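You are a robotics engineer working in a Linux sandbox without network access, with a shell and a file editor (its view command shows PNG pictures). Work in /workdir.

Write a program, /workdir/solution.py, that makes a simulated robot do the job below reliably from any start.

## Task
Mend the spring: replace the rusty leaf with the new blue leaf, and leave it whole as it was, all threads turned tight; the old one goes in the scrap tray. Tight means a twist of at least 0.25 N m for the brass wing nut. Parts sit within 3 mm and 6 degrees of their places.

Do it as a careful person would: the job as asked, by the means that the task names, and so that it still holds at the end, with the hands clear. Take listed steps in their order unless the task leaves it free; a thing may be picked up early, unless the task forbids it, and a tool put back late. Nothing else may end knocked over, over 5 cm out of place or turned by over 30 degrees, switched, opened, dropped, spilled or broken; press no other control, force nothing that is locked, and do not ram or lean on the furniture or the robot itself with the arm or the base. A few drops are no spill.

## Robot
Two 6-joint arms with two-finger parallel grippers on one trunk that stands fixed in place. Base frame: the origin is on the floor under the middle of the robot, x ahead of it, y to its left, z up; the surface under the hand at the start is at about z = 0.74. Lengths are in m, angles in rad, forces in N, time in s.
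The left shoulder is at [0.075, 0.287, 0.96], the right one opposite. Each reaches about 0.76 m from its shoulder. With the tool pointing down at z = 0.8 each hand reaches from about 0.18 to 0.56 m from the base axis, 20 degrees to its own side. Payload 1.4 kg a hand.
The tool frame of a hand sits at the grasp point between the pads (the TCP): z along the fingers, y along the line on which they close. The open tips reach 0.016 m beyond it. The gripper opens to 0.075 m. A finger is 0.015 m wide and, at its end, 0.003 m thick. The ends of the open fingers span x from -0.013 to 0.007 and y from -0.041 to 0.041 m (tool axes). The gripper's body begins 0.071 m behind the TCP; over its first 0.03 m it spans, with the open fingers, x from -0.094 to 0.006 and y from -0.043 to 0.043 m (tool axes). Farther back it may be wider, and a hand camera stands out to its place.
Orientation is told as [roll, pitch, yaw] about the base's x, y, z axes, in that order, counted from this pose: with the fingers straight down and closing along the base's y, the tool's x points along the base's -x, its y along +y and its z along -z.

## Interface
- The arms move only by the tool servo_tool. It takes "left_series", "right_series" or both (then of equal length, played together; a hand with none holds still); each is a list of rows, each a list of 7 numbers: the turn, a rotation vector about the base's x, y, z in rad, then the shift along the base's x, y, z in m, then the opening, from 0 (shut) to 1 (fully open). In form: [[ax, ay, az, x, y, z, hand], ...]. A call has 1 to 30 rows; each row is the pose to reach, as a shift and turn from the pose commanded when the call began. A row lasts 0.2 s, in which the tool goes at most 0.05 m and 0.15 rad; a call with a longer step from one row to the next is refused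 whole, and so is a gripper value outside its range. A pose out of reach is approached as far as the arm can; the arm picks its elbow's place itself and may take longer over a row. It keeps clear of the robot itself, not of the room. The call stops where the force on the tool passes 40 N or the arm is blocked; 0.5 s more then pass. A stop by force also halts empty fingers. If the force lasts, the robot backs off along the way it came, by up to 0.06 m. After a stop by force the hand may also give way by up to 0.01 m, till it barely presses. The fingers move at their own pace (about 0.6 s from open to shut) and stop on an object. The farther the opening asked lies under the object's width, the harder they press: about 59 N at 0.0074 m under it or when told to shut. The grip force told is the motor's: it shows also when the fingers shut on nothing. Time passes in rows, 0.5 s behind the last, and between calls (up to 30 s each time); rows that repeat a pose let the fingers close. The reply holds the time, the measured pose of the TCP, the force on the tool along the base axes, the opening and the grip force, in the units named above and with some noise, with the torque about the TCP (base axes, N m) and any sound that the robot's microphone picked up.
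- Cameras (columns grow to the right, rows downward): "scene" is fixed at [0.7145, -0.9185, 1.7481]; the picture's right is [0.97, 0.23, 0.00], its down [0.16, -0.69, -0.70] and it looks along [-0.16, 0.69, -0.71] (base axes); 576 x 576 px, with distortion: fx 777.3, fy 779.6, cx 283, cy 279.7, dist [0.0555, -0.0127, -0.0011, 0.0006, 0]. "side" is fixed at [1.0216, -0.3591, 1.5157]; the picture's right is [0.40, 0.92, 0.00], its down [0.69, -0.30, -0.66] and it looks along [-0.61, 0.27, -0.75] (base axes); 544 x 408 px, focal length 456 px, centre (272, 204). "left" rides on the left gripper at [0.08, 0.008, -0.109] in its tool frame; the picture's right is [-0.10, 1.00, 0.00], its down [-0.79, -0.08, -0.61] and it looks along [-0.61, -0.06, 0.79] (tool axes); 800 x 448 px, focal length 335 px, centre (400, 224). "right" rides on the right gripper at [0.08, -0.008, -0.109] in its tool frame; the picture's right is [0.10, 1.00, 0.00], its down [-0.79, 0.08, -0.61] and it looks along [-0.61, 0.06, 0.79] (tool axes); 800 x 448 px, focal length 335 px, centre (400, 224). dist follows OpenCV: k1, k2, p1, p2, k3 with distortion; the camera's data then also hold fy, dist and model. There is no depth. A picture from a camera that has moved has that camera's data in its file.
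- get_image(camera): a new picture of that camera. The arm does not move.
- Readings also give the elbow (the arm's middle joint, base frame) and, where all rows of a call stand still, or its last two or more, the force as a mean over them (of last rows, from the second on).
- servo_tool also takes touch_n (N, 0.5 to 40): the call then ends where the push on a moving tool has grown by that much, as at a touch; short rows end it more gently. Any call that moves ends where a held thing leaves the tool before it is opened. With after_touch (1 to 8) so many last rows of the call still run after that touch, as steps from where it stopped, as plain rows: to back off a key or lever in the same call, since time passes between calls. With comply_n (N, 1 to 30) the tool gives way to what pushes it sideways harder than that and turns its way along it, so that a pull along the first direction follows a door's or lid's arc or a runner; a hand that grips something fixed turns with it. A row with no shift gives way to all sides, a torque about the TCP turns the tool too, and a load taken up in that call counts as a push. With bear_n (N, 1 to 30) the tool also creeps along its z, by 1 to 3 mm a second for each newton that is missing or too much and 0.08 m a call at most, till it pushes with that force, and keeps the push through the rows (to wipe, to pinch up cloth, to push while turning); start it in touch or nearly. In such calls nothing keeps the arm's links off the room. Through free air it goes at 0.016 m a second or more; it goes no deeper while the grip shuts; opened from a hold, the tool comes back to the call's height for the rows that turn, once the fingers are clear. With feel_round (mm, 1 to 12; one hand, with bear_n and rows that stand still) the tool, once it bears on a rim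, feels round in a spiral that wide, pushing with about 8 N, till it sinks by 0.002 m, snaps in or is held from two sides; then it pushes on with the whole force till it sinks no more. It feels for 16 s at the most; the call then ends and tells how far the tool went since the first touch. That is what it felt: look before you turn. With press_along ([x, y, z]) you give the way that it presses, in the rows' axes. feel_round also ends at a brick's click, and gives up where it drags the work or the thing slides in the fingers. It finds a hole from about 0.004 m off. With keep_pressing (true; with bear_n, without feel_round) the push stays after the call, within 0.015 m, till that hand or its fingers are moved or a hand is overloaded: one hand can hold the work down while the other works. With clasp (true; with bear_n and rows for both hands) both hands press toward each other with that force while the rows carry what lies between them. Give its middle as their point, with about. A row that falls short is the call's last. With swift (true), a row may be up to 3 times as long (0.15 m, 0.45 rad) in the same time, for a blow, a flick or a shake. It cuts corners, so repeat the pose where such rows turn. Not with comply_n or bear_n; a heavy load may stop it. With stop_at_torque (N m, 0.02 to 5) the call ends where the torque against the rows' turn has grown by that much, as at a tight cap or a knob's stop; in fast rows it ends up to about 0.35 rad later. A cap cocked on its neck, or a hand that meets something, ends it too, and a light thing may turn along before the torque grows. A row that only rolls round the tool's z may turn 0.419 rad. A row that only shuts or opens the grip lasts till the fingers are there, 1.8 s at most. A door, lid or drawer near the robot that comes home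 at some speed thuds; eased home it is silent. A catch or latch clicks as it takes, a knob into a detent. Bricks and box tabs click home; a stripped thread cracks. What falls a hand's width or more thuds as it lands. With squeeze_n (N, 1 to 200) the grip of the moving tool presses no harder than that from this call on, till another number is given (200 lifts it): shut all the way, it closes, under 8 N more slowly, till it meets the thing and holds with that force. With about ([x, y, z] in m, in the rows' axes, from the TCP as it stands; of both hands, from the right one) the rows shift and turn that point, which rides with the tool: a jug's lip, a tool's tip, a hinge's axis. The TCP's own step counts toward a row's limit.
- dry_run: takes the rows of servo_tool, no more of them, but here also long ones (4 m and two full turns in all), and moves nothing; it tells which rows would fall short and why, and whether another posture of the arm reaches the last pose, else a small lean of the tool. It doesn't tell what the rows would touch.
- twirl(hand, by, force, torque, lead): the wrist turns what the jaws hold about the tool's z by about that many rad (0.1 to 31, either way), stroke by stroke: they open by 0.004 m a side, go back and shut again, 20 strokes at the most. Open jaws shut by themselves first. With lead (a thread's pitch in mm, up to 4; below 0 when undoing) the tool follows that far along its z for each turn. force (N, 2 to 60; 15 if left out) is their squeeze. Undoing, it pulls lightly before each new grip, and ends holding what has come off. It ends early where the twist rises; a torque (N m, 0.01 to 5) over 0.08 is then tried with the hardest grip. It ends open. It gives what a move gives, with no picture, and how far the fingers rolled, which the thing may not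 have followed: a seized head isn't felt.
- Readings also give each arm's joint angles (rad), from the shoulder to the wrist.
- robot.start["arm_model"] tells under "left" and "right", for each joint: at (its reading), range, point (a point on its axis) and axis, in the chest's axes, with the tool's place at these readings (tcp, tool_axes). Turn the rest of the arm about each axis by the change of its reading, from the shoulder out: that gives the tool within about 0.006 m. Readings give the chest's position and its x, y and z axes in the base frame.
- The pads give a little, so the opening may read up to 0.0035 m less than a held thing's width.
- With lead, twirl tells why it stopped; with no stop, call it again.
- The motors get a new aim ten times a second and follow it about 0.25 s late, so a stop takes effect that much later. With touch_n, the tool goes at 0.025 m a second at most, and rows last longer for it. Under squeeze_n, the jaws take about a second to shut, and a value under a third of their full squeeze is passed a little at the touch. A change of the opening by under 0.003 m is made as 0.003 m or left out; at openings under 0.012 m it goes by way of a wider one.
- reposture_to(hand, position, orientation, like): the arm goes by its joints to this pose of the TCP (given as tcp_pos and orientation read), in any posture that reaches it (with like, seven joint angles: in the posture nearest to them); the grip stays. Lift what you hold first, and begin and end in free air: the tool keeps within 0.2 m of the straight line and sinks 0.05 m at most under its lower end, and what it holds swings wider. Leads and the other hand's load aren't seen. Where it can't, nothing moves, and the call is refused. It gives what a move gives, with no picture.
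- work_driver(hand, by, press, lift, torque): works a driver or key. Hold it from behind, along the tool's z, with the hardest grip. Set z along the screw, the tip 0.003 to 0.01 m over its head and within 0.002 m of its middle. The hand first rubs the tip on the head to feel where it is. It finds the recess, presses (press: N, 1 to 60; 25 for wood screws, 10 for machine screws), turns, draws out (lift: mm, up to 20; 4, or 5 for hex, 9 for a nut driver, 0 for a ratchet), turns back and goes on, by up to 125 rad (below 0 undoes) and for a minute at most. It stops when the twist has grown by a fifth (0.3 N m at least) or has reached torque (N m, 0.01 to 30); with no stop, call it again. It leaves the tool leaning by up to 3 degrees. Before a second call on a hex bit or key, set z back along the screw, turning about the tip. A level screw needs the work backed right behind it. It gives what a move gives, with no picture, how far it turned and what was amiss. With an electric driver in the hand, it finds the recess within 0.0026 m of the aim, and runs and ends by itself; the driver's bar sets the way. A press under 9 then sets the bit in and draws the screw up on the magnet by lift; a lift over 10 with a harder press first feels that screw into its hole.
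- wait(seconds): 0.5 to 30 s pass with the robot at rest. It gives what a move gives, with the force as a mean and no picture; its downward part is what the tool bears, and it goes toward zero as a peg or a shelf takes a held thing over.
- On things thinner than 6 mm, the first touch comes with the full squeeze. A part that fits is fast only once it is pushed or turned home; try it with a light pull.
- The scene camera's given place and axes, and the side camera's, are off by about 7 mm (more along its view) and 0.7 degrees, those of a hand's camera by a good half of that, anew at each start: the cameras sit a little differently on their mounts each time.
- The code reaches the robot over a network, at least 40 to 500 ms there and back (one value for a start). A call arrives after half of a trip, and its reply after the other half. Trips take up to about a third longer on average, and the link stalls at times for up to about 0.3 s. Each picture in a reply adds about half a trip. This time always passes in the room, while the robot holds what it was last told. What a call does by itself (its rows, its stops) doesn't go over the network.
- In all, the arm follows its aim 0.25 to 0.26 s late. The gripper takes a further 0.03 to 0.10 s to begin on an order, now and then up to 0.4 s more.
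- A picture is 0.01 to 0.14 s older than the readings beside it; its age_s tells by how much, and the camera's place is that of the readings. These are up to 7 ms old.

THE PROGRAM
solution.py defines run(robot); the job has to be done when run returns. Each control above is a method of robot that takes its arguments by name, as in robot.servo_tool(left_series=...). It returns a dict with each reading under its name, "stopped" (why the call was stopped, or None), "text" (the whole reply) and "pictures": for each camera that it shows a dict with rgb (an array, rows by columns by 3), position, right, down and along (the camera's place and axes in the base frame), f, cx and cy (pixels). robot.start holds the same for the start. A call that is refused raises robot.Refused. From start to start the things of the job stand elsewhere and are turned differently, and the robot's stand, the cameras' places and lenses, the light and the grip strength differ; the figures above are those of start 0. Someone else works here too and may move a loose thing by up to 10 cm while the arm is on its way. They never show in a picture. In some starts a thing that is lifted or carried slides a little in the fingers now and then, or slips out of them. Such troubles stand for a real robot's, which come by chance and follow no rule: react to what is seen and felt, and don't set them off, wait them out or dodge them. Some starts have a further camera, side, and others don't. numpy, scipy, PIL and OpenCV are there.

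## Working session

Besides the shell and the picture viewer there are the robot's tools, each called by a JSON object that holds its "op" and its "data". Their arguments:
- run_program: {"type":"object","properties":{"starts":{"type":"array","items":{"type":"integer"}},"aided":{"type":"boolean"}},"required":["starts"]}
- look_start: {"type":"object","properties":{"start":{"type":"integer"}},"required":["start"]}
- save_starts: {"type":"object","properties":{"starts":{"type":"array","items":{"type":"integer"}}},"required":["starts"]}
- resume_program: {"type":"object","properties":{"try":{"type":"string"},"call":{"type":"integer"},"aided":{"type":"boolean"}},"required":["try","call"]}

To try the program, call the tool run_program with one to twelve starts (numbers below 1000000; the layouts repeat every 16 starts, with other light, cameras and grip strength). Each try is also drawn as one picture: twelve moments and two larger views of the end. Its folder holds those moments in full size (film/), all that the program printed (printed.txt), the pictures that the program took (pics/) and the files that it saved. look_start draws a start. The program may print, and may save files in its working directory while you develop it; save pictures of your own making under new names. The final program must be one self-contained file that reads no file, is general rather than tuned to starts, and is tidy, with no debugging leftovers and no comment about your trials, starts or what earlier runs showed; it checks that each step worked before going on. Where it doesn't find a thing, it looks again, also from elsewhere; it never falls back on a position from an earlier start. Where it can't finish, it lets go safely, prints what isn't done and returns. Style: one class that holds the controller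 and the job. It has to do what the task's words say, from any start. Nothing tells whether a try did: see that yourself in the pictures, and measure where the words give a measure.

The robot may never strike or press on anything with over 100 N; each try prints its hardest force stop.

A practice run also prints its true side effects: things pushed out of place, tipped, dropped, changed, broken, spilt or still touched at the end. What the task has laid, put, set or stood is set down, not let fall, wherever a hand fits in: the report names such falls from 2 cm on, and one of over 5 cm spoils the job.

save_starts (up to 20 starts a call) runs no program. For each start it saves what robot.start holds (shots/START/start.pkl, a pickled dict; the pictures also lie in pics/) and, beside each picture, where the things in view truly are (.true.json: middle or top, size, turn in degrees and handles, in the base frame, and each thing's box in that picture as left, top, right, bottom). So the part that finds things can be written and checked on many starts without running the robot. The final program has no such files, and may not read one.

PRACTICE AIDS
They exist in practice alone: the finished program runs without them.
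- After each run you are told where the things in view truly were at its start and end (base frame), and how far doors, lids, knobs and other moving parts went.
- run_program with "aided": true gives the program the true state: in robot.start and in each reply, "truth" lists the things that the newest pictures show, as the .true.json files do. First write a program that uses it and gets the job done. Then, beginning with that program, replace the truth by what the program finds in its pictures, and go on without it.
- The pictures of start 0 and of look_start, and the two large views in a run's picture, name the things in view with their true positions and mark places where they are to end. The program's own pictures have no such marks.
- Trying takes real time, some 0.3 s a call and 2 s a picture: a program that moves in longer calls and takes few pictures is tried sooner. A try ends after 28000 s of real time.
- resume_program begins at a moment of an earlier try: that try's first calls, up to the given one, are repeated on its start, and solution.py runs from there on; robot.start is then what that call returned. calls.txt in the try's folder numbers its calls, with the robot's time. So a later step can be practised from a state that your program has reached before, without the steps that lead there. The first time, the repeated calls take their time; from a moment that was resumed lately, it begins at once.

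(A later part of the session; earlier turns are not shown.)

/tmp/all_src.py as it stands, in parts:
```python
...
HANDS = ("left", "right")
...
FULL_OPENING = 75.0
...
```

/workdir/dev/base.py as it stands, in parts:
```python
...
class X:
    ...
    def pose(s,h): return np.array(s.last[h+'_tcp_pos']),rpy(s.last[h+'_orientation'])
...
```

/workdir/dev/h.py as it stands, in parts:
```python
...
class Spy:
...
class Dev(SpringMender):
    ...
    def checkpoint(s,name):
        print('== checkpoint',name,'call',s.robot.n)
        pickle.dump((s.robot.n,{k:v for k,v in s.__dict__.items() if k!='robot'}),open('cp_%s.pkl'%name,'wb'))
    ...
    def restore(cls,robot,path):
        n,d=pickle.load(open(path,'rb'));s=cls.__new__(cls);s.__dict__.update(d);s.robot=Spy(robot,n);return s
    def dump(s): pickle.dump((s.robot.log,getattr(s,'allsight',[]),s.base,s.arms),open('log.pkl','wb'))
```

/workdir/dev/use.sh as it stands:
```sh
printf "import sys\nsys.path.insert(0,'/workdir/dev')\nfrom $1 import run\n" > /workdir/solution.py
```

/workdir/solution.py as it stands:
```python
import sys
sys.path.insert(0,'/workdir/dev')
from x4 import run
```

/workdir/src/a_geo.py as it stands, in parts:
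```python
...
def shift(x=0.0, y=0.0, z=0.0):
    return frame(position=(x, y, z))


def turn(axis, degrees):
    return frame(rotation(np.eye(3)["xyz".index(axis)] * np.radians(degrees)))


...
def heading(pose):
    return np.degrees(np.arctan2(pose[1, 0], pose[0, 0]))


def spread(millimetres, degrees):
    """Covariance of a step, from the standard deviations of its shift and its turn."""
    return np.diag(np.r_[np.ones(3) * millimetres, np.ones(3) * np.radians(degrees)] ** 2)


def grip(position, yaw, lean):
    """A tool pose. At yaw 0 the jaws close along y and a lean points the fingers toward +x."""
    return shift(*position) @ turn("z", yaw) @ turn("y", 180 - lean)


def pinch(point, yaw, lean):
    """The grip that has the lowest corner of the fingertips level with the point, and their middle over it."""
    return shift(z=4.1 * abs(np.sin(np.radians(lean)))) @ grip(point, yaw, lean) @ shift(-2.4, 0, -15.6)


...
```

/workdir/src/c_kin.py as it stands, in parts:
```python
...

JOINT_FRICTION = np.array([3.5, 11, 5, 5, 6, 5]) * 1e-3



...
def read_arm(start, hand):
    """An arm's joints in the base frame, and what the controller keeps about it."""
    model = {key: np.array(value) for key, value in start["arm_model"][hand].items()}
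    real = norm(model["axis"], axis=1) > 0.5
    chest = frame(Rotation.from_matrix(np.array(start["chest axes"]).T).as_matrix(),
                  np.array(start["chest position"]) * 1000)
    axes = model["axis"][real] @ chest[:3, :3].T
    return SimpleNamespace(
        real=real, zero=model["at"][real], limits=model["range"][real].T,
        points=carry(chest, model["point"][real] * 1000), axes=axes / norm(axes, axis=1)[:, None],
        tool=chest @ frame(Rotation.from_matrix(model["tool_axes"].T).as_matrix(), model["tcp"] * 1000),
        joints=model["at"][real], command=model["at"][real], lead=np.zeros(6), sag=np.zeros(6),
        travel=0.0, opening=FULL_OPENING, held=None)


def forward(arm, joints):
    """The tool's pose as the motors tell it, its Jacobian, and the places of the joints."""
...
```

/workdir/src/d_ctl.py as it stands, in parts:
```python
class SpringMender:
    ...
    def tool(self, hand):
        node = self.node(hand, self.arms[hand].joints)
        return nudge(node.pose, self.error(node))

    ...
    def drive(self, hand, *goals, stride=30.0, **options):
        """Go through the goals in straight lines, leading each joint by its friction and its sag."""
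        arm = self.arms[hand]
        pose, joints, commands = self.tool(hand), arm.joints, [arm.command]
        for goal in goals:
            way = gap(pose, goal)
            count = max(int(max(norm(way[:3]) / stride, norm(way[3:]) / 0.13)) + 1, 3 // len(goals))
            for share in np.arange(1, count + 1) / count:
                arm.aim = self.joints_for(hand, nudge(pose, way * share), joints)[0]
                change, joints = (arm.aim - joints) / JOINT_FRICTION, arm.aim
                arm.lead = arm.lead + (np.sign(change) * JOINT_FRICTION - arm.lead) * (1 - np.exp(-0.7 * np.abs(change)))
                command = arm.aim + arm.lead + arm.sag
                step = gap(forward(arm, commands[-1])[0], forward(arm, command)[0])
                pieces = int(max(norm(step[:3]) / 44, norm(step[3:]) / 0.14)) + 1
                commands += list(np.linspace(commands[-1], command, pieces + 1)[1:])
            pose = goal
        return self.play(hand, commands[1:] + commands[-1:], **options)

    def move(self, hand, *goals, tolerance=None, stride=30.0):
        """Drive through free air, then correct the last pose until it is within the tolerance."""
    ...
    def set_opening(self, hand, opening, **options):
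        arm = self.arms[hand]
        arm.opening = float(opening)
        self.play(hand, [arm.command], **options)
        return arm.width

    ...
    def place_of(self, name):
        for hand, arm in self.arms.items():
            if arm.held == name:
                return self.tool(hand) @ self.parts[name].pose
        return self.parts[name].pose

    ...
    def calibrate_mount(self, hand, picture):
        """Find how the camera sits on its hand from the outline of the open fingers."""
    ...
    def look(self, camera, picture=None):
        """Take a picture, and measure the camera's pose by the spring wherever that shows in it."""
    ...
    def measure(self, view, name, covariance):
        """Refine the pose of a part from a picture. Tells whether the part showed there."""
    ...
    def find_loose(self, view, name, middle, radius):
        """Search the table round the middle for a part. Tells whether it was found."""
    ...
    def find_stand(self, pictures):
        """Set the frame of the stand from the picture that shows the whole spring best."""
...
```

View /workdir/view/m.png

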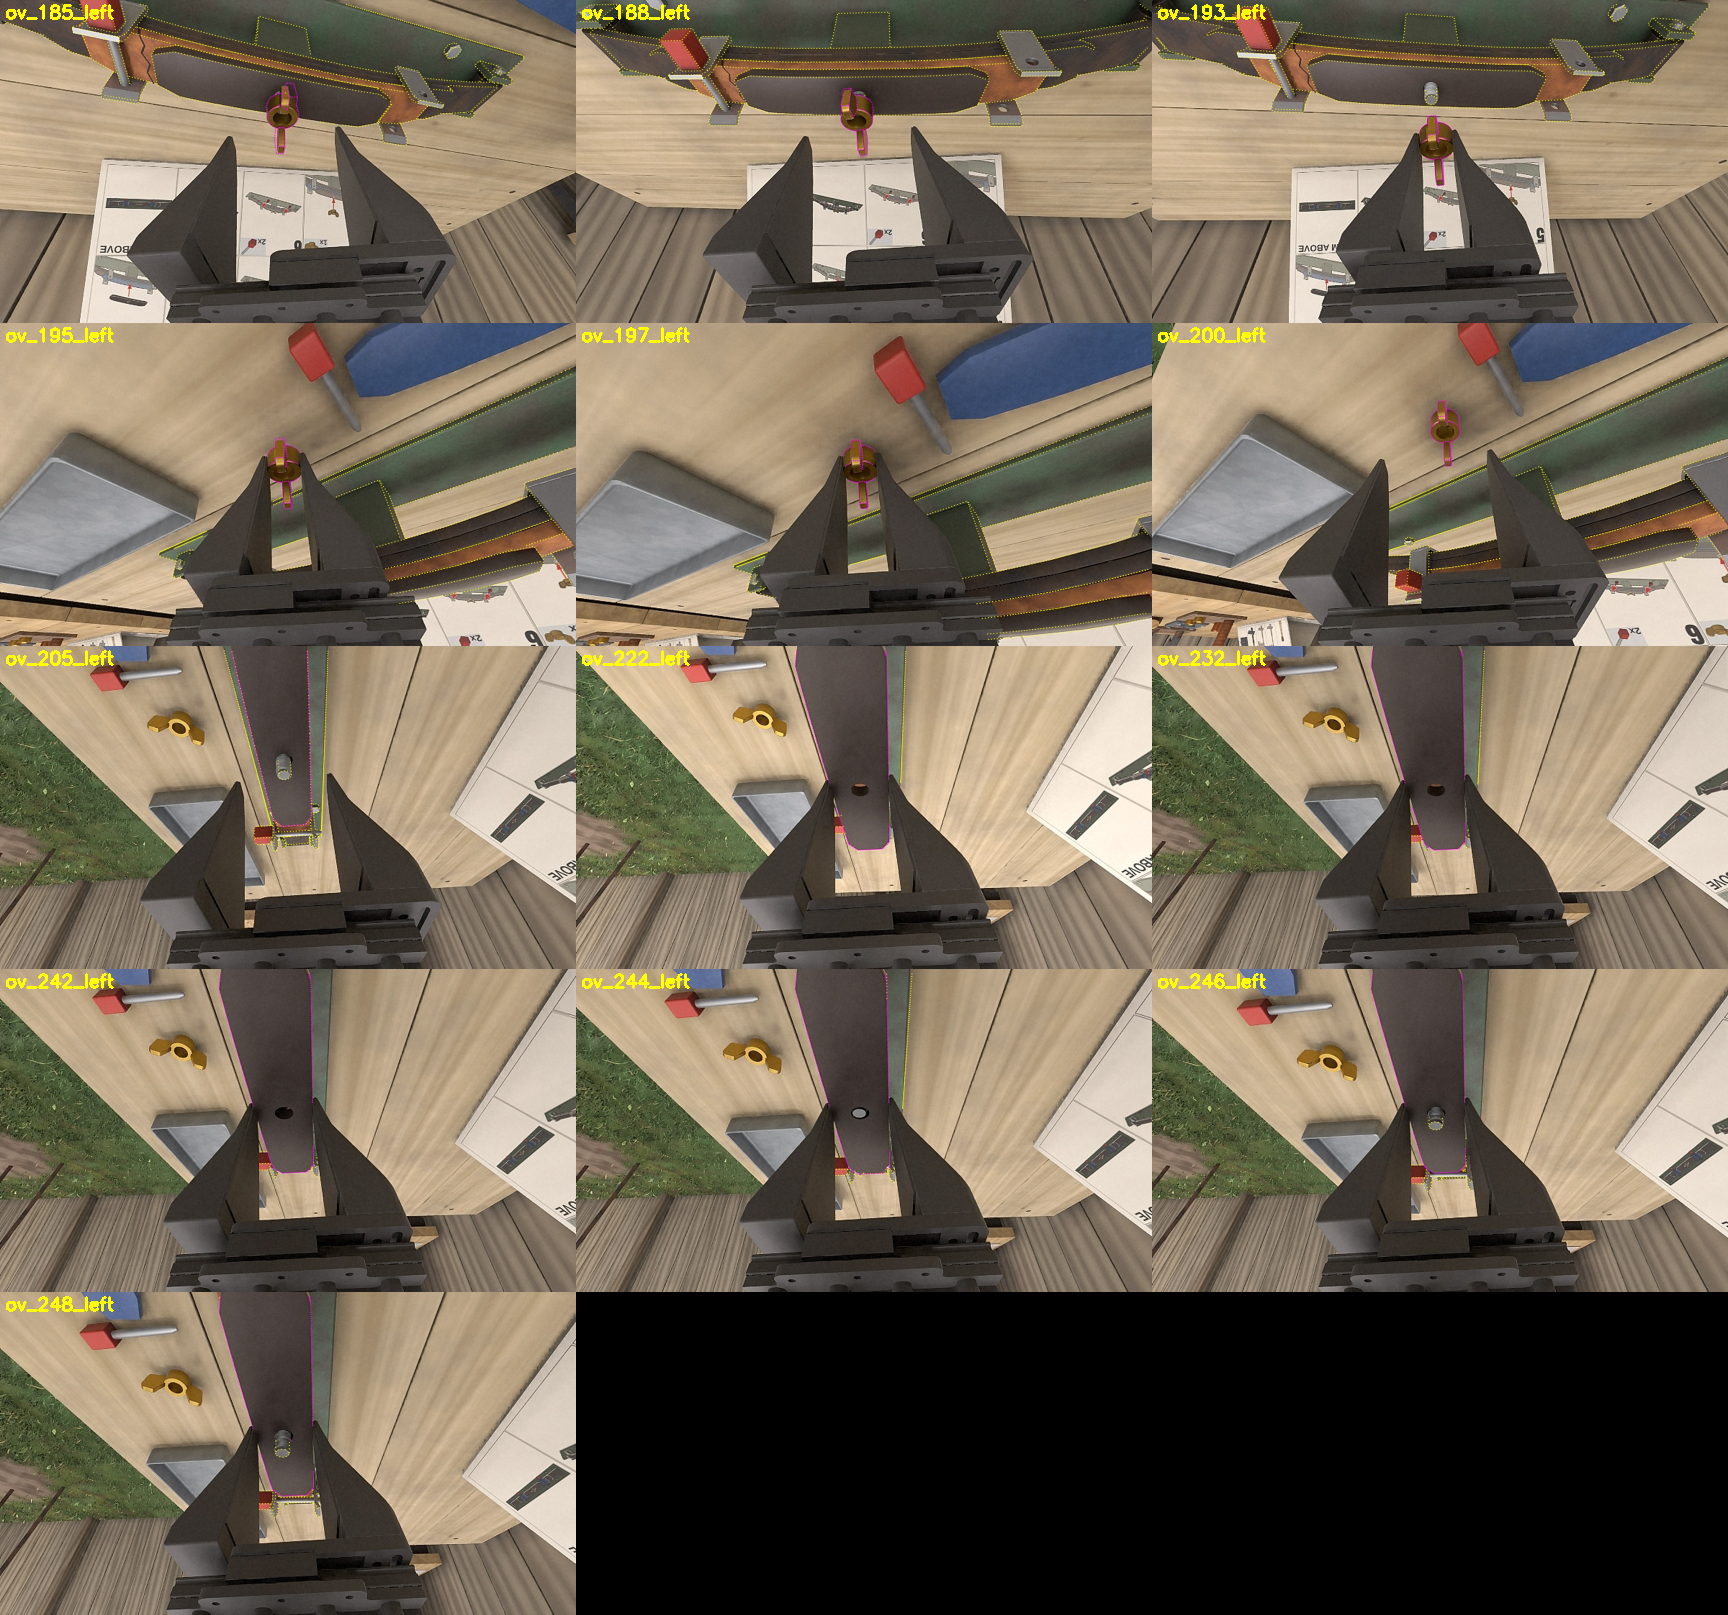

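```bash
cd /workdir; python - <<'E'
p='src/c_kin.py';s=open(p).read()
s=s.replace("""JOINT_FRICTION = np.array([3.5, 11, 5, 5, 6, 5]) * 1e-3

""","""JOINT_FRICTION = np.array([3.5, 11, 5, 5, 6, 5]) * 1e-3   # rad by which a joint trails its command
JOINT_STIFFNESS = np.array([80, 80, 80, 20, 10, 10]) * 1e3   # N mm per rad
""").replace("travel=0.0, opening=FULL_OPENING, held=None)","travel=0.0, load=0.0, opening=FULL_OPENING, held=None)")
open(p,'w').write(s)
p='src/d_ctl.py';s=open(p).read()
s=s.replace("""                command = arm.aim + arm.lead + arm.sag
""","""                command = arm.aim + arm.lead + arm.sag + arm.load * forward(arm, joints)[1][2] / JOINT_STIFFNESS
""")
open(p,'w').write(s)
E
cat > dev/x5.py <<'E'
from h import *
def run(robot):
    s=Dev.restore(robot,'/workdir/runs/012_start0/cp_e.pkl');h='left';arm=s.arms[h];nut=s.parts['nut'];sh=s.parts['short leaf']
    for a in s.arms.values(): a.load=0
    def take(name,G,op):
        p=s.parts[name];arm.opening=op
        s.move(h,shift(z=25)@p.pose@G,tolerance=3);v=s.look(h);s.measure(v,name,spread(2,4))
        s.move(h,p.pose@G,tolerance=1.5,stride=8);s.set_opening(h,0);p.pose=inv(s.tool(h))@p.pose;arm.held=name;p.fitted=False
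    def G(yaw,z): return shift(z=z)@turn('z',yaw)@pinch((0,0,2.5),0,15)
    def arc(a,b,z0,z1): return [G(y,z) for y,z in np.linspace((a,z0),(b,z1),int(abs(b-a)/7)+2)[1:]]
    try:
        arm.sag*=0;s.drive(h,shift(z=91)@inv(sh.pose));s.set_opening(h,52);arm.held=None;sh.pose=sh.home;sh.fitted=True
        s.move(h,shift(z=60)@s.tool(h));s.look(h);g=pinch((0,0,2.5),0,15);s.move(h,shift(z=140)@nut.pose@g)
        take('nut',g,62);s.move(h,shift(z=130)@s.tool(h))
        goal=lambda z:shift(z=z)@turn('z',110)@inv(nut.pose)
        s.move(h,goal(130));v=s.look(h);s.measure(v,'nut',spread(2,4))
        s.move(h,goal(111),tolerance=(1,1,2),stride=5);v=s.look(h);s.measure(v,'nut',spread(1,2));s.move(h,goal(111),tolerance=(.8,.8,2))
        s.checkpoint('f')
        s.drive(h,goal(94),stride=2);v=s.look(h);s.measure(v,'nut',spread(1,2))
        s.checkpoint('g')
        s.drive(h,*[shift(z=94)@turn('z',y)@inv(nut.pose) for y in np.linspace(110,-70,27)[1:]],stop_at_torque=.4)
        v=s.look(h);s.measure(v,'nut',spread(1,2));nut.pose=s.place_of('nut');arm.held=None;nut.fitted=True;z=nut.pose[2,3]
        for k in range(16):
            s.set_opening(h,62)
            s.move(h,*arc(-70,110,z+5,z+5),G(110,z+3));v=s.look(h);nut.pose=shift(z=z-.5)@turn('z',110);s.measure(v,'nut',spread((.2,.2,1.5),(.5,.5,10)));z=nut.pose[2,3]
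            s.move(h,G(110,z),tolerance=2)
            if z<93.3: s.checkpoint('h%d'%k)
            s.set_opening(h,0);r=s.drive(h,*arc(110,-70,z-1,z-2),stop_at_torque=.4)
            if r: print(s.reply['text']);break
        s.checkpoint('i')
    finally: s.dump()
E
cat > dev/x6.py <<'E'
from h import *
def run(robot):
    s=Dev(Spy(robot));P=robot.start['pictures'];h='left';arm=s.arms[h];b=s.parts['blue leaf']
    try:
        for k in HANDS: s.calibrate_mount(k,P[k])
        s.find_stand(P)
        for k in HANDS[::-1]: v=s.look(k,P[k])
        s.find_loose(v,'blue leaf',(-100,0),200)
        s.drive('right',s.base@grip((290,-330,1000),0,0))
        if heading(b.pose)<0: b.pose=b.pose@turn('z',180)
        G=pinch((-95,0,-12),0,20);arm.opening=52
        s.move(h,shift(z=140)@b.pose@G);s.measure(s.look(h),'blue leaf',spread(4,3))
        s.move(h,shift(z=25)@b.pose@G,tolerance=3);s.measure(s.look(h),'blue leaf',spread(2,2))
        s.move(h,b.pose@G,tolerance=1.5,stride=8);s.set_opening(h,0);P0=b.pose;b.pose=inv(s.tool(h))@b.pose;arm.held='blue leaf'
        s.checkpoint('a');T=s.tool(h);arm.load=3
        for d,z in((0,8),(50,8),(100,8),(150,8)):
            s.move(h,shift(0,-d,z)@T,stride=8);s.measure(s.look(h),'blue leaf',spread(2,4))
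        s.checkpoint('b');arm.load=5.6;T=s.tool(h)
        s.move(h,shift(z=20)@T,stride=8);s.measure(s.look(h),'blue leaf',spread(2,6))
        s.move(h,shift(z=50)@T,stride=8);s.measure(s.look(h),'blue leaf',spread(2,6))
    finally: s.dump()
E
sh dev/use.sh x5
```

```text
(no output)
```

{"op": "resume_program", "data": {"try": "012_start0", "call": 248, "aided": true}}

```text
start 0: the program ran to its end; ended at 800 s after 132 calls; force stops 0; side effects: sp nut is still touched; picture: runs/013_start0/film.png
truly, at the start (base frame, m): long black leaf middle [0.47, 0.046, 0.804], turned -45.0 degrees; blue leaf middle [0.281, 0.096, 0.749], turned -50.0 degrees; short black leaf middle [0.47, 0.046, 0.826], turned -45.0 degrees; red clip pin middle [0.389, 0.118, 0.824], turned -45.0 degrees; red clip pin middle [0.542, -0.035, 0.824], turned -45.0 degrees; brass wing nut middle [0.47, 0.046, 0.844], turned -45.0 degrees; rusty leaf middle [0.47, 0.046, 0.815], turned -45.0 degrees; scrap top [0.566, -0.24, 0.744], turned -45.0 degrees; scrap tray middle [0.566, -0.24, 0.752], turned -45.0 degrees
truly, at the end (base frame, m): long black leaf middle [0.47, 0.046, 0.804], turned -45.0 degrees; blue leaf middle [0.281, 0.096, 0.749], turned -50.0 degrees; short black leaf middle [0.471, 0.047, 0.826], turned -45.0 degrees; red clip pin middle [0.37, -0.012, 0.747], turned -45.0 degrees; red clip pin middle [0.542, -0.035, 0.824], turned -45.0 degrees; brass wing nut middle [0.47, 0.046, 0.844], turned -150.0 degrees; rusty leaf middle [0.47, 0.046, 0.815], turned -45.0 degrees; scrap top [0.566, -0.24, 0.744], turned -45.0 degrees; leaflet middle [0.69, 0.267, 0.873], turned -39.0 degrees; scrap tray middle [0.566, -0.24, 0.752],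 turned -45.0 degrees
.64] F [-4. -1.  0.] M [0.02 0.35 0.15] w 19.4 
  #368 open left 62 -> 62.1 f 0
  #369 t772 l -> (1 -2 115) off [-0.3 -1.6 -0.5 | -0.11 -0.07 0.15] F [-6.  0. -1.] M [ 0.05 -0.01 -0.02] w 62.1 
    fit 370_left stand n 1735 score 0.89 agree 0.68 [-0.3 -0.1 -0.5 | -0.18 0.01 -0.01] 0.8s
    fit 370_left nut n 175 score 0.91 agree 0.87 [0.0 0.1 -0.1 | -0.11 0.01 15.13] 0.1s
    meas nut True (-0.2 -0.0 92.5 | -0.1 0.0 125.1) 
  #371 t775 l -> (1 -2 112) off [0.5 0.4 1.3 | 0.06 -0.19 0.25] F [-0. -0.  1.] M [-0.03  0.05 -0.04] w 62.1 
== checkpoint h11 call 371
  #372 open left 0 -> 19.4 f 59
  #373 t782 l -> (-1 2 110) off [-1.0 1.2 0.2 | 0.05 0.05 0.24] F [-7. -2. -0.] M [ 0.11 -0.27  0.04] w 19.4 
  #374 open left 62 -> 61.7 f 0
  #375 t790 l -> (1 -2 115) off [0.1 0.2 0.8 | 0.12 -0.28 -0.06] F [2. 1. 1.] M [-0.03  0.03 -0.01] w 61.7 
    fit 376_left stand n 1746 score 0.89 agree 0.69 [-0.1 0.1 0.1 | -0.11 -0.08 -0.03] 0.8s
    fit 376_left nut n 174 score 0.90 agree 0.83 [0.1 0.1 -0.3 | -0.26 0.54 15.46] 0.1s
    meas nut True (-0.1 0.0 91.7 | -0.2 0.6 125.5) 
  #377 t793 l -> (1 -2 111) off [-0.8 0.6 -2.4 | -0.11 0.26 0.03] F [-5. -0. -0.] M [ 0.02  0.01 -0.04] w 61.7 
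  #378 t794 l -> (1 -2 111) off [-0.3 -0.4 -1.1 | 0.02 0.31 -0.04] F [-2. -1. -0.] M [ 0.01 -0.01 -0.02] w 61.7 
== checkpoint h12 call 378
  #379 open left 0 -> 19.4 f 59
  #380 t800 l -> (-1 2 109) off [-0.5 -4.1 -0.8 | -0.57 0.26 129.08] F [-4.  0. -2.] M [-0.01 -0.01 -0.06] w 19.5 stopped in row 9 (left hand): the torque grew by the amount asked; the commanded pose is now the measured one
time: 799.6
left_tcp_pos: [0.4647, 0.0289, 0.8583]
left_orientation: [-0.08, -0.34, 0.23]
left_force: [-2.9, 3.0, -2.0]
left_moment: [-0.02, 0.0, -0.06]
left_grip_width: 0.0195
left_grasp_force: 59.1
left_joint angles: [0.592, 0.75, 0.0, 1.274, 0.824, 1.761, 0.78]
left_elbow: [0.2261, 0.188, 1.153]
right_tcp_pos: [0.3007, -0.3833, 0.976]
right_orientation: [0.023, 0.031, -0.018]
right_force: [-0.1, -0.3, 0.6]
right_moment: [-0.05, -0.01, -0.02]
right_grip_width: 0.075
right_grasp_force: 0.0
right_joint angles: [-0.295, 0.127, 0.0, 1.712, 1.339, 1.557, -0.278]
right_elbow: [0.1108, -0.3159, 1.222]
left joints allow a turn about the tool's z of: [2.967, -1.222]
chest position: [0.0002, 0.0001, 0.96]
chest axes: [[1.0, 0.0, -0.0001], [0.0, 1.0, 0.0], [0.0001, 0.0, 1.0]]
stopped in row 9 (left hand): the torque grew by the amount asked; the commanded pose is now the measured one
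== checkpoint i call 380
```

```bash
cd /workdir; sh dev/use.sh x6; grep -v "fit .* stand" runs/013_start0/printed.txt | cut -c1-200 | head -150
```

```text
  #249 t478 l -> (-2 0 100) off [-1.4 -1.1 2.3 | -0.02 0.15 -0.21] F [-6.  0. -0.] M [ 0.   -0.22 -0.02] w 34.8 
  #250 open left 52 -> 51.7 f 0
  #251 t480 l -> (-0 -1 163) off [0.7 1.0 -3.6 | 0.05 0.51 0.04] F [-0.  0. -2.] M [ 0.03 -0.01 -0.01] w 51.7 
  #253 t484 l -> (18 -102 160) off [0.8 -2.0 2.5 | -0.31 -0.15 -0.24] F [-5.  1. -1.] M [-0.04 -0.04 -0.07] w 51.7 
  #254 t486 l -> (18 -102 45) off [-0.3 -2.1 3.1 | -0.06 -0.26 0.26] F [ 0. -0.  1.] M [-0.04  0.03  0.01] w 61.7 
  #255 t487 l -> (18 -102 45) off [-0.6 0.6 -0.2 | -0.01 0.08 0.46] F [-5. -1. -1.] M [-0.01 -0.06  0.13] w 61.7 
    fit 256_left nut n 164 score 0.98 agree 0.82 [-0.2 0.5 -0.0 | 0.75 0.15 -0.02] 0.1s
    meas nut True (17.6 -101.5 1.1 | 0.7 3.8 60.3) 
  #257 t490 l -> (18 -102 20) off [1.9 0.7 7.7 | 0.18 -0.57 -0.06] F [-1. -1.  3.] M [0.12 0.05 0.05] w 61.7 
  #258 t491 l -> (18 -102 20) off [1.8 0.7 6.8 | 0.58 -0.47 -0.09] F [-4.  1.  4.] M [ 0.23 -0.02  0.  ] w 61.7 
  #259 t493 l -> (18 -102 20) off [1.6 1.7 6.3 | 0.61 -0.30 -0.05] F [-6.  0.  6.] M [ 0.39 -0.03  0.07] w 61.7 
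  #260 t494 l -> (18 -102 20) off [1.6 1.8 6.2 | 0.45 -0.34 -0.00] F [-1. -1.  6.] M [0.47 0.09 0.07] w 61.7 
  #261 t496 l -> (18 -102 20) off [1.7 1.7 6.1 | 0.55 -0.40 -0.07] F [ 0. -1.  7.] M [0.48 0.16 0.08] w 61.7 
  #262 t497 l -> (18 -102 20) off [2.0 2.0 5.2 | 1.05 -0.68 -0.06] F [ 4. -1.  7.] M [0.75 0.16 0.07] w 61.7 
  #263 t499 l -> (18 -102 20) off [1.6 2.1 5.0 | 1.00 -0.53 -0.14] F [-5. -1.  6.] M [0.55 0.03 0.1 ] w 61.7 
  #264 t500 l -> (18 -102 20) off [2.0 2.0 4.7 | 0.97 -0.30 0.19] F [-6. -0.  7.] M [ 0.57 -0.    0.09] w 61.7 
  #265 t502 l -> (18 -102 20) off [2.2 2.2 4.5 | 1.15 -0.34 0.24] F [ 0. -2.  8.] M [0.78 0.17 0.15] w 61.7 
  #266 t504 l -> (18 -102 20) off [2.3 2.3 4.5 | 1.19 -0.49 0.15] F [ 2. -2.  7.] M [0.85 0.1  0.17] w 61.7 
  #267 t505 l -> (18 -102 20) off [2.2 2.4 4.1 | 1.18 -0.49 0.10] F [ 2. -2.  9.] M [0.92 0.22 0.17] w 61.7 
  #268 t507 l -> (18 -102 20) off [1.9 2.2 4.1 | 1.07 -0.43 -0.01] F [-4. -2.  9.] M [0.88 0.01 0.2 ] w 61.7 
  #269 open left 0 -> 19.8 f 59
  #270 t510 l -> (17 -101 152) off [1.5 -1.1 -6.9 | -2.26 0.10 -0.29] F [-2.  0. -2.] M [ 0.01 -0.06 -0.01] w 19.8 
  #271 t512 l -> (-0 -2 150) off [1.4 -3.1 -7.7 | -1.55 0.32 -0.02] F [-7. -0. -2.] M [-0.05 -0.06 -0.05] w 19.8 
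    fit 272_left nut n 148 score 0.98 agree 0.89 [0.1 0.8 -1.1 | -0.93 -0.59 -0.23] 0.1s
    meas nut True (1.3 -6.0 120.5 | -0.1 0.7 109.6) in hand (4.0 -0.1 21.0 | 179.0 -14.2 -179.6)
  #273 t515 l -> (1 -1 132) off [-0.2 -3.2 -5.2 | -0.99 0.27 0.10] F [-1. -0.  1.] M [0.05 0.05 0.04] w 19.8 
  #274 t517 l -> (1 -1 132) off [0.6 -0.7 -5.1 | -0.91 -0.12 0.40] F [4. 1. 0.] M [-0.03  0.03  0.01] w 19.8 
  #275 t518 l -> (1 -1 132) off [-0.2 -2.0 -6.1 | -0.96 0.16 0.24] F [ 2.  0. -1.] M [ 0.02 -0.04 -0.05] w 19.8 
  #276 t520 l -> (1 -1 132) off [-0.5 -2.1 -6.2 | -0.86 0.20 0.06] F [-1.  1. -2.] M [-0.02 -0.06  0.02] w 19.8 
  #277 t521 l -> (1 -1 132) off [-1.0 -2.0 -3.3 | -0.60 0.41 0.18] F [-3.  0. -2.] M [-0.03 -0.03  0.01] w 19.8 
  #278 t523 l -> (1 -1 132) off [0.8 -1.1 -0.4 | -0.41 -0.04 -0.08] F [-5. -1. -2.] M [-0.03 -0.08  0.01] w 19.8 
  #279 t524 l -> (1 -1 132) off [-0.2 -1.1 -3.0 | -0.47 0.11 -0.03] F [5. 1. 0.] M [-0.04 -0.01  0.01] w 19.8 
  #280 t526 l -> (1 -1 132) off [-1.4 -1.4 -4.0 | -0.59 0.43 -0.06] F [-1. -1. -2.] M [-0.04 -0.03 -0.01] w 19.8 
  #281 t527 l -> (1 -1 132) off [-1.1 -0.8 -3.2 | -0.49 0.34 0.02] F [-1. -0. -2.] M [-0.06 -0.01  0.02] w 19.8 
  #282 t529 l -> (1 -1 132) off [0.2 -0.0 -2.3 | -0.15 0.06 -0.10] F [ 7.  1. -0.] M [-0.06 -0.01 -0.06] w 19.8 
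  #283 t530 l -> (1 -1 132) off [-0.1 -0.6 -2.6 | -0.09 0.08 -0.11] F [ 6.  1. -0.] M [-0.04  0.   -0.02] w 19.8 
  #284 t532 l -> (1 -1 132) off [-0.4 -0.0 -0.2 | -0.12 0.07 0.18] F [-2. -0. -2.] M [-0.04 -0.03 -0.07] w 19.8 
    fit 285_left nut n 140 score 0.97 agree 0.89 [-0.1 -0.1 0.1 | -0.48 0.10 -0.29] 0.1s
    meas nut True (-0.5 0.2 109.9 | -0.4 0.1 109.9) in hand (4.1 -0.2 20.9 | 178.5 -14.3 -179.3)
  #286 t535 l -> (1 -1 132) off [-0.9 0.7 2.0 | 0.23 -0.06 0.15] F [-5. -1. -1.] M [-0.02 -0.03 -0.04] w 19.8 
  #287 t536 l -> (1 -1 132) off [-0.5 -0.2 -1.0 | 0.08 0.35 0.03] F [-5. -1. -0.] M [ 0.03 -0.02 -0.04] w 19.8 
== checkpoint f call 287
  #288 t539 l -> (1 -1 115) off [0.8 0.0 7.2 | -0.06 -0.41 0.03] F [-2. -1.  4.] M [0.   0.06 0.02] w 19.8 
    fit 289_left nut n 146 score 0.97 agree 0.84 [0.0 0.0 -0.1 | 0.26 0.16 0.10] 0.1s
    meas nut True (0.3 -0.9 102.0 | -0.1 0.2 110.0) in hand (4.1 -0.1 20.9 | 178.8 -14.4 -179.4)
== checkpoint g call 289
  #290 t546 l -> (-1 1 115) off [-0.3 0.5 7.4 | 0.37 -0.21 0.29] F [-6. -1.  4.] M [0.09 0.08 0.07] w 19.8 
    fit 291_left nut n 150 score 0.97 agree 0.83 [-0.5 0.0 0.4 | 0.45 -0.07 0.19] 0.1s
    meas nut True (0.2 0.6 102.6 | 0.8 0.3 -69.7) in hand (4.4 -0.1 20.4 | 179.3 -14.4 -179.6)
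  #292 open left 62 -> 61.7 f 0
  #293 t556 l -> (1 -2 125) off [-0.8 -0.5 -1.9 | 0.02 0.11 0.09] F [-3. -0.  1.] M [-0.02  0.05 -0.05] w 61.7 
    fit 294_left nut n 170 score 0.98 agree 0.89 [0.0 0.0 -1.3 | 0.24 -0.76 0.18] 0.1s
    meas nut True (-0.0 0.0 100.8 | 0.2 -0.8 110.2) 
  #295 t558 l -> (1 -2 120) off [-0.7 0.2 -5.6 | -0.05 0.38 0.02] F [-6. -1.  0.] M [ 0.01 -0.04  0.05] w 61.7 
  #296 t560 l -> (1 -2 120) off [1.4 0.2 0.7 | 0.12 -0.09 -0.08] F [1. 1. 0.] M [ 0.01  0.01 -0.01] w 61.7 
  #297 open left 0 -> 19.8 f 59
  #298 t568 l -> (-1 2 118) off [-0.2 1.0 1.1 | 0.12 0.35 0.34] F [-3. -2.  1.] M [ 0.03 -0.08  0.11] w 19.8 
  #299 open left 62 -> 61.6 f 0
  #300 t575 l -> (1 -2 123) off [0.4 0.5 0.0 | -0.09 0.07 -0.01] F [-3. -1.  0.] M [ 0.04  0.03 -0.04] w 61.6 
    fit 301_left nut n 168 score 0.97 agree 0.81 [0.1 0.0 -0.3 | 0.18 -0.71 0.65] 0.1s
    meas nut True (-0.1 0.1 100.0 | 0.2 -0.7 110.7) 
  #302 t578 l -> (1 -2 119) off [-0.6 0.2 -2.2 | -0.00 0.39 0.11] F [-0.  1.  0.] M [0.04 0.03 0.01] w 61.6 
  #303 t580 l -> (1 -2 119) off [-0.5 -0.1 -3.5 | 0.03 0.28 0.08] F [1. 1. 0.] M [0.01 0.01 0.02] w 61.6 
  #304 t581 l -> (1 -2 119) off [-0.1 0.1 -3.5 | 0.04 0.17 -0.18] F [6. 1. 1.] M [ 0.03 -0.    0.05] w 61.6 
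  #305 t583 l -> (1 -2 119) off [-0.9 -0.2 -2.9 | -0.03 0.38 -0.12] F [ 0.  0. -1.] M [ 0.04  0.01 -0.05] w 61.6 
  #306 t584 l -> (1 -2 119) off [1.4 0.1 2.0 | 0.06 -0.17 -0.05] F [ 6.  1. -1.] M [ 0.03  0.06 -0.01] w 61.6 
  #307 t586 l -> (1 -2 119) off [-0.9 -0.4 -1.2 | 0.06 0.12 -0.09] F [ 6.  0. -0.] M [ 0.01  0.05 -0.02] w 61.6 
  #308 open left 0 -> 19.8 f 60
  #309 t594 l -> (-1 2 117) off [-0.8 1.4 -0.2 | 0.25 0.22 0.19] F [-6. -2. -0.] M [ 0.25 -0.26  0.08] w 19.8 
  #310 open left 62 -> 61.6 f 0
  #311 t601 l -> (1 -2 122) off [0.4 -0.0 2.4 | -0.00 -0.19 -0.20] F [-3.  0.  0.] M [-0.03  0.04 -0.05] w 61.6 
    fit 312_left nut n 164 score 0.96 agree 0.85 [0.2 0.1 -0.4 | 0.29 -0.74 1.43] 0.1s
    meas nut True (-0.1 0.1 99.1 | 0.3 -0.7 111.4) 
  #313 t604 l -> (1 -2 118) off [0.7 -1.1 2.0 | 0.15 -0.01 -0.04] F [0. 1. 2.] M [ 0.01  0.04 -0.04] w 61.6 
  #314 t605 l -> (1 -2 118) off [-0.9 -0.2 -3.7 | -0.14 0.05 0.22] F [-4. -0. -1.] M [ 0.03 -0.   -0.02] w 61.6 
  #315 t607 l -> (1 -2 118) off [-0.1 -0.0 -0.6 | -0.06 -0.03 0.11] F [-4. -1. -1.] M [ 0.06 -0.02 -0.01] w 61.6 
  #316 open left 0 -> 19.8 f 59
  #317 t614 l -> (-1 2 116) off [-1.0 1.2 1.8 | 0.23 0.16 0.39] F [-5. -2. -0.] M [ 0.2  -0.14  0.03] w 19.8 
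  #318 open left 62 -> 62.5 f 0
  #319 t622 l -> (1 -2 121) off [0.2 -0.7 2.0 | -0.09 -0.22 -0.11] F [-8. -1.  0.] M [ 0.04 -0.06 -0.03] w 62.5 
    fit 320_left nut n 162 score 0.97 agree 0.85 [0.2 0.1 -0.2 | 0.06 -0.55 2.60] 0.1s
    meas nut True (-0.2 0.1 98.4 | 0.0 -0.5 112.6) 
  #321 t625 l -> (1 -2 118) off [0.1 0.5 0.5 | 0.15 -0.11 0.06] F [1. 1. 1.] M [ 0.01  0.02 -0.01] w 62.5 
  #322 open left 0 -> 19.8 f 59
  #323 t632 l -> (-1 2 116) off [-1.1 0.6 -0.2 | 0.16 0.19 0.37] F [-5. -2. -1.] M [ 0.19 -0.18  0.09] w 19.8 
  #324 open left 62 -> 61.5 f 0
  #325 t640 l -> (1 -2 121) off [1.9 -0.3 1.9 | 0.04 -0.30 0.02] F [-2. -0.  0.] M [ 0.04  0.03 -0.03] w 61.5 
    fit 326_left nut n 162 score 0.97 agree 0.85 [0.1 0.1 -0.2 | 0.41 -0.68 3.56] 0.1s
    meas nut True (-0.2 0.0 97.7 | 0.4 -0.7 113.6) 
  #327 t643 l -> (1 -2 117) off [-0.9 0.1 -1.2 | 0.01 0.29 0.19] F [ 1. -0.  0.] M [-0.01  0.05 -0.01] w 61.5 
  #328 open left 0 -> 19.8 f 59
  #329 t650 l -> (-1 2 115) off [-0.5 0.4 -1.1 | 0.07 0.11 0.40] F [-4. -3. -1.] M [ 0.09 -0.09  0.03] w 19.8 
  #330 open left 62 -> 62.3 f 0
  #331 t658 l -> (1 -2 120) off [0.7 -0.2 0.8 | -0.07 -0.22 -0.04] F [-3.  1.  0.] M [ 0.01  0.01 -0.03] w 62.3 
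    fit 332_left nut n 159 score 0.96 agree 0.92 [0.1 0.2 -0.3 | 0.18 -0.61 4.62] 0.1s
    meas nut True (-0.2 0.0 96.9 | 0.2 -0.6 114.6) 
  #333 t661 l -> (1 -2 116) off [0.7 -0.2 0.2 | 0.10 -0.12 0.05] F [0. 0. 1.] M [ 0.    0.03 -0.04] w 62.3 
  #334 open left 0 -> 19.8 f 60
  #335 t668 l -> (-1 2 114) off [-1.0 0.7 -0.7 | 0.23 0.21 -0.03] F [-6. -2. -1.] M [ 0.24 -0.21  0.08] w 19.8 
  #336 open left 62 -> 62.3 f 0
  #337 t676 l -> (1 -2 119) off [1.6 -0.2 0.4 | -0.07 -0.16 -0.03] F [ 0. -0.  1.] M [ 0.    0.03 -0.02] w 62.3 
    fit 338_left nut n 159 score 0.96 agree 0.88 [0.1 0.3 -0.2 | 0.37 -0.38 5.17] 0.1s
    meas nut True (-0.3 0.0 96.2 | 0.4 -0.4 115.2) 
  #339 t679 l -> (1 -2 115) off [-1.5 -0.3 -1.6 | -0.02 0.39 0.05] F [ 3. -0.  1.] M [-0.03  0.06 -0.05] w 62.3 
  #340 t681 l -> (1 -2 115) off [-0.8 0.1 -1.7 | -0.10 0.25 0.03] F [-6. -0. -1.] M [ 0.04 -0.01 -0.05] w 62.3 
  #341 open left 0 -> 19.8 f 60
  #342 t688 l -> (-1 2 113) off [-0.8 0.5 -0.6 | 0.16 -0.16 0.58] F [-3. -1.  0.] M [-0.    0.19  0.04] w 19.6 
  #343 open left 62 -> 62.3 f 0
  #344 t696 l -> (1 -2 118) off [0.9 0.8 1.7 | 0.11 -0.38 -0.11] F [4. 1. 2.] M [ 0.    0.06 -0.02] w 62.3 
    fit 345_left nut n 167 score 0.96 agree 0.84 [0.2 0.3 -0.3 | 0.17 -0.35 6.94] 0.1s
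    meas nut True (-0.3 0.1 95.4 | 0.1 -0.4 116.9) 
  #346 t698 l -> (1 -2 115) off [0.2 0.4 0.4 | 0.01 -0.02 -0.06] F [-2.  0.  1.] M [0.01 0.03 0.03] w 62.3 
  #347 open left 0 -> 19.6 f 59
  #348 t706 l -> (-1 2 113) off [-0.7 0.2 -0.8 | -0.02 0.14 0.22] F [-6. -2. -2.] M [ 0.1  -0.07  0.04] w 19.6 
  #349 open left 62 -> 62.5 f 0
  #350 t714 l -> (1 -2 118) off [1.4 0.2 1.1 | -0.03 -0.21 0.08] F [-6.  0. -1.] M [ 0.01 -0.04 -0.06] w 62.5 
    fit 351_left nut n 168 score 0.96 agree 0.86 [0.2 0.3 -0.2 | 0.27 -0.14 8.35] 0.1s
    meas nut True (-0.3 0.0 94.7 | 0.3 -0.2 118.4) 
  #352 t716 l -> (1 -2 114) off [-1.5 -0.5 -2.4 | -0.01 0.36 0.06] F [1. 1. 1.] M [-0.03  0.02 -0.02] w 62.5 
  #353 t718 l -> (1 -2 114) off [-1.0 0.3 -1.4 | -0.05 0.18 -0.15] F [-1. -0. -1.] M [0.04 0.03 0.02] w 62.5 
  #354 open left 0 -> 19.6 f 59
  #355 t725 l -> (-1 2 112) off [-1.2 1.1 -0.3 | 0.30 0.12 0.39] F [-5. -2.  0.] M [0.07 0.06 0.06] w 19.6 
  #356 open left 62 -> 61.9 f 0
  #357 t733 l -> (1 -2 117) off [0.5 -0.0 3.1 | -0.10 -0.11 -0.17] F [-1.  0. -0.] M [ 0.    0.03 -0.05] w 61.9 
    fit 358_left nut n 170 score 0.93 agree 0.85 [0.0 0.1 -0.2 | -0.14 0.81 10.25] 0.1s
    meas nut True (-0.1 -0.0 94.0 | -0.1 0.8 120.2) 
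  #359 t736 l -> (1 -2 113) off [0.3 -1.3 0.5 | 0.01 0.08 -0.06] F [1. 1. 0.] M [-0.01  0.04 -0.04] w 61.9 
  #360 open left 0 -> 19.6 f 59
  #361 t743 l -> (-1 2 111) off [-1.1 1.7 0.7 | 0.20 0.03 0.42] F [-5. -2. -0.] M [ 0.21 -0.09  0.06] w 19.5 
  #362 open left 62 -> 62.0 f 0
  #363 t751 l -> (1 -2 116) off [-0.5 0.4 0.9 | -0.15 0.05 -0.06] F [-3. -1.  1.] M [-0.01  0.01 -0.01] w 62.0 
    fit 364_left nut n 175 score 0.93 agree 0.86 [0.2 0.1 -0.4 | -0.26 0.38 12.93] 0.1s
    meas nut True (-0.2 0.1 93.1 | -0.2 0.4 122.9) 
  #365 t754 l -> (1 -2 112) off [-1.0 -0.4 -1.3 | 0.00 0.35 -0.03] F [0. 0. 1.] M [-0.03  0.06 -0.04] w 62.0 
== checkpoint h10 call 365
  #366 open left 0 -> 19.4 f 59
  #367 t764 l -> (-1 2 110) off [-0.7 0.2 -1.7 | 0.05 0.04 0.64] F [-4. -1.  0.] M [0.02 0.35 0.15] w 19.4 
  #368 open left 62 -> 62.1 f 0
  #369 t772 l -> (1 -2 115) off [-0.3 -1.6 -0.5 | -0.11 -0.07 0.15] F [-6.  0. -1.] M [ 0.05 -0.01 -0.02] w 62.1 
    fit 370_left nut n 175 score 0.91 agree 0.87 [0.0 0.1 -0.1 | -0.11 0.01 15.13] 0.1s
    meas nut True (-0.2 -0.0 92.5 | -0.1 0.0 125.1) 
  #371 t775 l -> (1 -2 112) off [0.5 0.4 1.3 | 0.06 -0.19 0.25] F [-0. -0.  1.] M [-0.03  0.05 -0.04] w 62.1 
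== checkpoint h11 call 371
  #372 open left 0 -> 19.4 f 59
  #373 t782 l -> (-1 2 110) off [-1.0 1.2 0.2 | 0.05 0.05 0.24] F [-7. -2. -0.] M [ 0.11 -0.27  0.04] w 19.4 
  #374 open left 62 -> 61.7 f 0
  #375 t790 l -> (1 -2 115) off [0.1 0.2 0.8 | 0.12 -0.28 -0.06] F [2. 1. 1.] M [-0.03  0.03 -0.01] w 61.7 
    fit 376_left nut n 174 score 0.90 agree 0.83 [0.1 0.1 -0.3 | -0.26 0.54 15.46] 0.1s
    meas nut True (-0.1 0.0 91.7 | -0.2 0.6 125.5) 
  #377 t793 l -> (1 -2 111) off [-0.8 0.6 -2.4 | -0.11 0.26 0.03] F [-5. -0. -0.] M [ 0.02  0.01 -0.04] w 61.7 
```

{"op": "run_program", "data": {"starts": [8], "aided": true}}

```text
start 8: the program ran to its end; ended at 37 s after 21 calls; force stops 0; side effects: sp pin1 is still touched; picture: runs/014_start8/film.png
truly, at the start (base frame, m): long black leaf middle [0.4, 0.187, 0.804], turned -45.0 degrees; blue leaf middle [0.348, 0.264, 0.749], turned -133.0 degrees; short black leaf middle [0.4, 0.187, 0.826], turned -45.0 degrees; red clip pin middle [0.318, 0.259, 0.824], turned -45.0 degrees; red clip pin middle [0.471, 0.106, 0.824], turned -45.0 degrees; brass wing nut middle [0.4, 0.187, 0.844], turned -45.0 degrees; rusty leaf middle [0.4, 0.187, 0.815], turned -45.0 degrees; scrap top [0.495, -0.099, 0.744], turned -45.0 degrees; scrap tray middle [0.495, -0.099, 0.752], turned -45.0 degrees; leaflet middle [0.651, 0.402, 0.873], turned -46.0 degrees
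truly, at the end (base frame, m): long black leaf middle [0.4, 0.187, 0.804], turned -45.0 degrees; blue leaf middle [0.337, 0.268, 0.749], turned -139.0 degrees; short black leaf middle [0.4, 0.187, 0.826], turned -45.0 degrees; red clip pin middle [0.319, 0.259, 0.824], turned -43.0 degrees; red clip pin middle [0.471, 0.106, 0.824], turned -45.0 degrees; brass wing nut middle [0.4, 0.187, 0.844], turned -45.0 degrees; rusty leaf middle [0.4, 0.187, 0.815], turned -45.0 degrees; scrap top [0.495, -0.099, 0.744], turned -45.0 degrees; scrap tray middle [0.495, -0.099, 0.752], turned -45.0 degrees; leaflet middle [0.651, 0.402, 0.873], turned -46.0 degrees
.4 | 0.09 -0.35 -0.10] F [ 1.  0. -5.] M [-0.08 -0.08 -0.07] w 34.8 
    fit 011_left stand n 1290 score 0.85 agree 0.71 [0.3 -1.0 0.7 | 0.23 0.07 -0.11] 0.6s
    fit 011_left blue leaf n 210 score 0.79 agree 0.62 [-1.6 5.7 -2.5 | -1.65 3.26 -1.59] 0.2s
    meas blue leaf True (-96.5 16.2 27.8 | 0.8 0.3 91.9) in hand (-88.0 -2.6 38.6 | 176.0 -23.2 -178.1)
  #12 t24 l -> (-94 -130 31) off [4.3 44.4 -0.2 | 0.10 -0.95 0.29] F [ 2.  1. -5.] M [-0.1  -0.07 -0.02] w 34.8 
    fit 013_left stand n 1264 score 0.85 agree 0.72 [0.3 -0.6 0.4 | -0.01 -0.03 -0.12] 0.6s
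    fit 013_left blue leaf n 210 score 0.80 agree 0.51 [2.7 0.5 -0.6 | -1.86 -0.91 -0.04] 0.2s
    meas blue leaf True (-95.0 13.1 28.5 | -1.6 -0.7 92.3) in hand (-90.2 -2.2 40.2 | 174.1 -22.2 -178.1)
  #14 t27 l -> (-94 -180 31) off [5.9 92.3 0.0 | -0.66 -1.52 0.40] F [ 3.  1. -4.] M [-0.02 -0.01  0.03] w 34.8 
    fit 015_left stand n 1273 score 0.86 agree 0.71 [0.5 -0.1 0.0 | -0.02 -0.06 0.03] 0.6s
    fit 015_left blue leaf n 237 score 0.82 agree 0.56 [0.5 2.4 -1.4 | 1.88 0.11 1.60] 0.2s
    meas blue leaf True (-96.0 10.8 25.6 | -0.2 0.3 93.9) in hand (-90.2 0.1 41.9 | 176.7 -22.5 -179.9)
  #16 t31 l -> (-94 -230 31) off [3.1 141.1 -1.3 | -1.29 -1.48 0.23] F [ 2. -1. -4.] M [-0.23  0.03  0.  ] w 34.4 
    fit 017_left stand n 1246 score 0.85 agree 0.70 [0.5 0.3 -0.2 | 0.09 -0.03 0.07] 0.6s
    fit 017_left blue leaf n 229 score 0.84 agree 0.72 [-1.3 -0.0 -1.8 | 2.85 1.11 0.04] 0.2s
    meas blue leaf True (-97.9 8.4 21.1 | 2.7 2.0 93.7) in hand (-88.3 -0.1 43.2 | 179.5 -23.6 -179.9)
== checkpoint b call 17
  #18 t34 l -> (-91 -89 49) off [4.0 3.8 -1.8 | -13.53 -2.25 -0.47] F [ -1. -15.  -3.] M [0.6  0.07 0.52] w 34.8 
    fit 019_left stand n 1255 score 0.82 agree 0.71 [-0.8 4.0 0.5 | 0.51 0.47 0.21] 0.7s
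    fit 019_left blue leaf n 204 score 0.82 agree 0.91 [-2.5 -0.1 14.9 | 0.40 -9.46 0.05] 0.1s
    meas blue leaf True (-90.5 5.2 29.7 | 1.0 6.8 92.6) in hand (-92.0 -0.0 28.6 | 179.9 -14.1 -180.0)
  #20 t37 l -> (-91 -89 79) off [-8.4 17.6 5.1 | -20.91 3.07 -1.73] F [ 1. -1.  1.] M [-0.06  0.    0.01] w 0.0 stopped in row 7 (left hand): the held thing left the tool; the commanded pose is now the measured one
    fit 021_left stand n 1179 score 0.83 agree 0.78 [2.2 -3.1 -0.4 | 0.17 -0.38 -0.19] 0.7s
    fit 021_left blue leaf n 206 score 0.79 agree 0.43 [-0.0 -4.2 -3.4 | 29.46 -16.38 4.00] 0.1s
    meas blue leaf True (-99.4 26.8 53.6 | 36.4 -4.1 89.5) in hand (-91.2 -4.3 31.8 | -150.4 2.5 -179.7)
```

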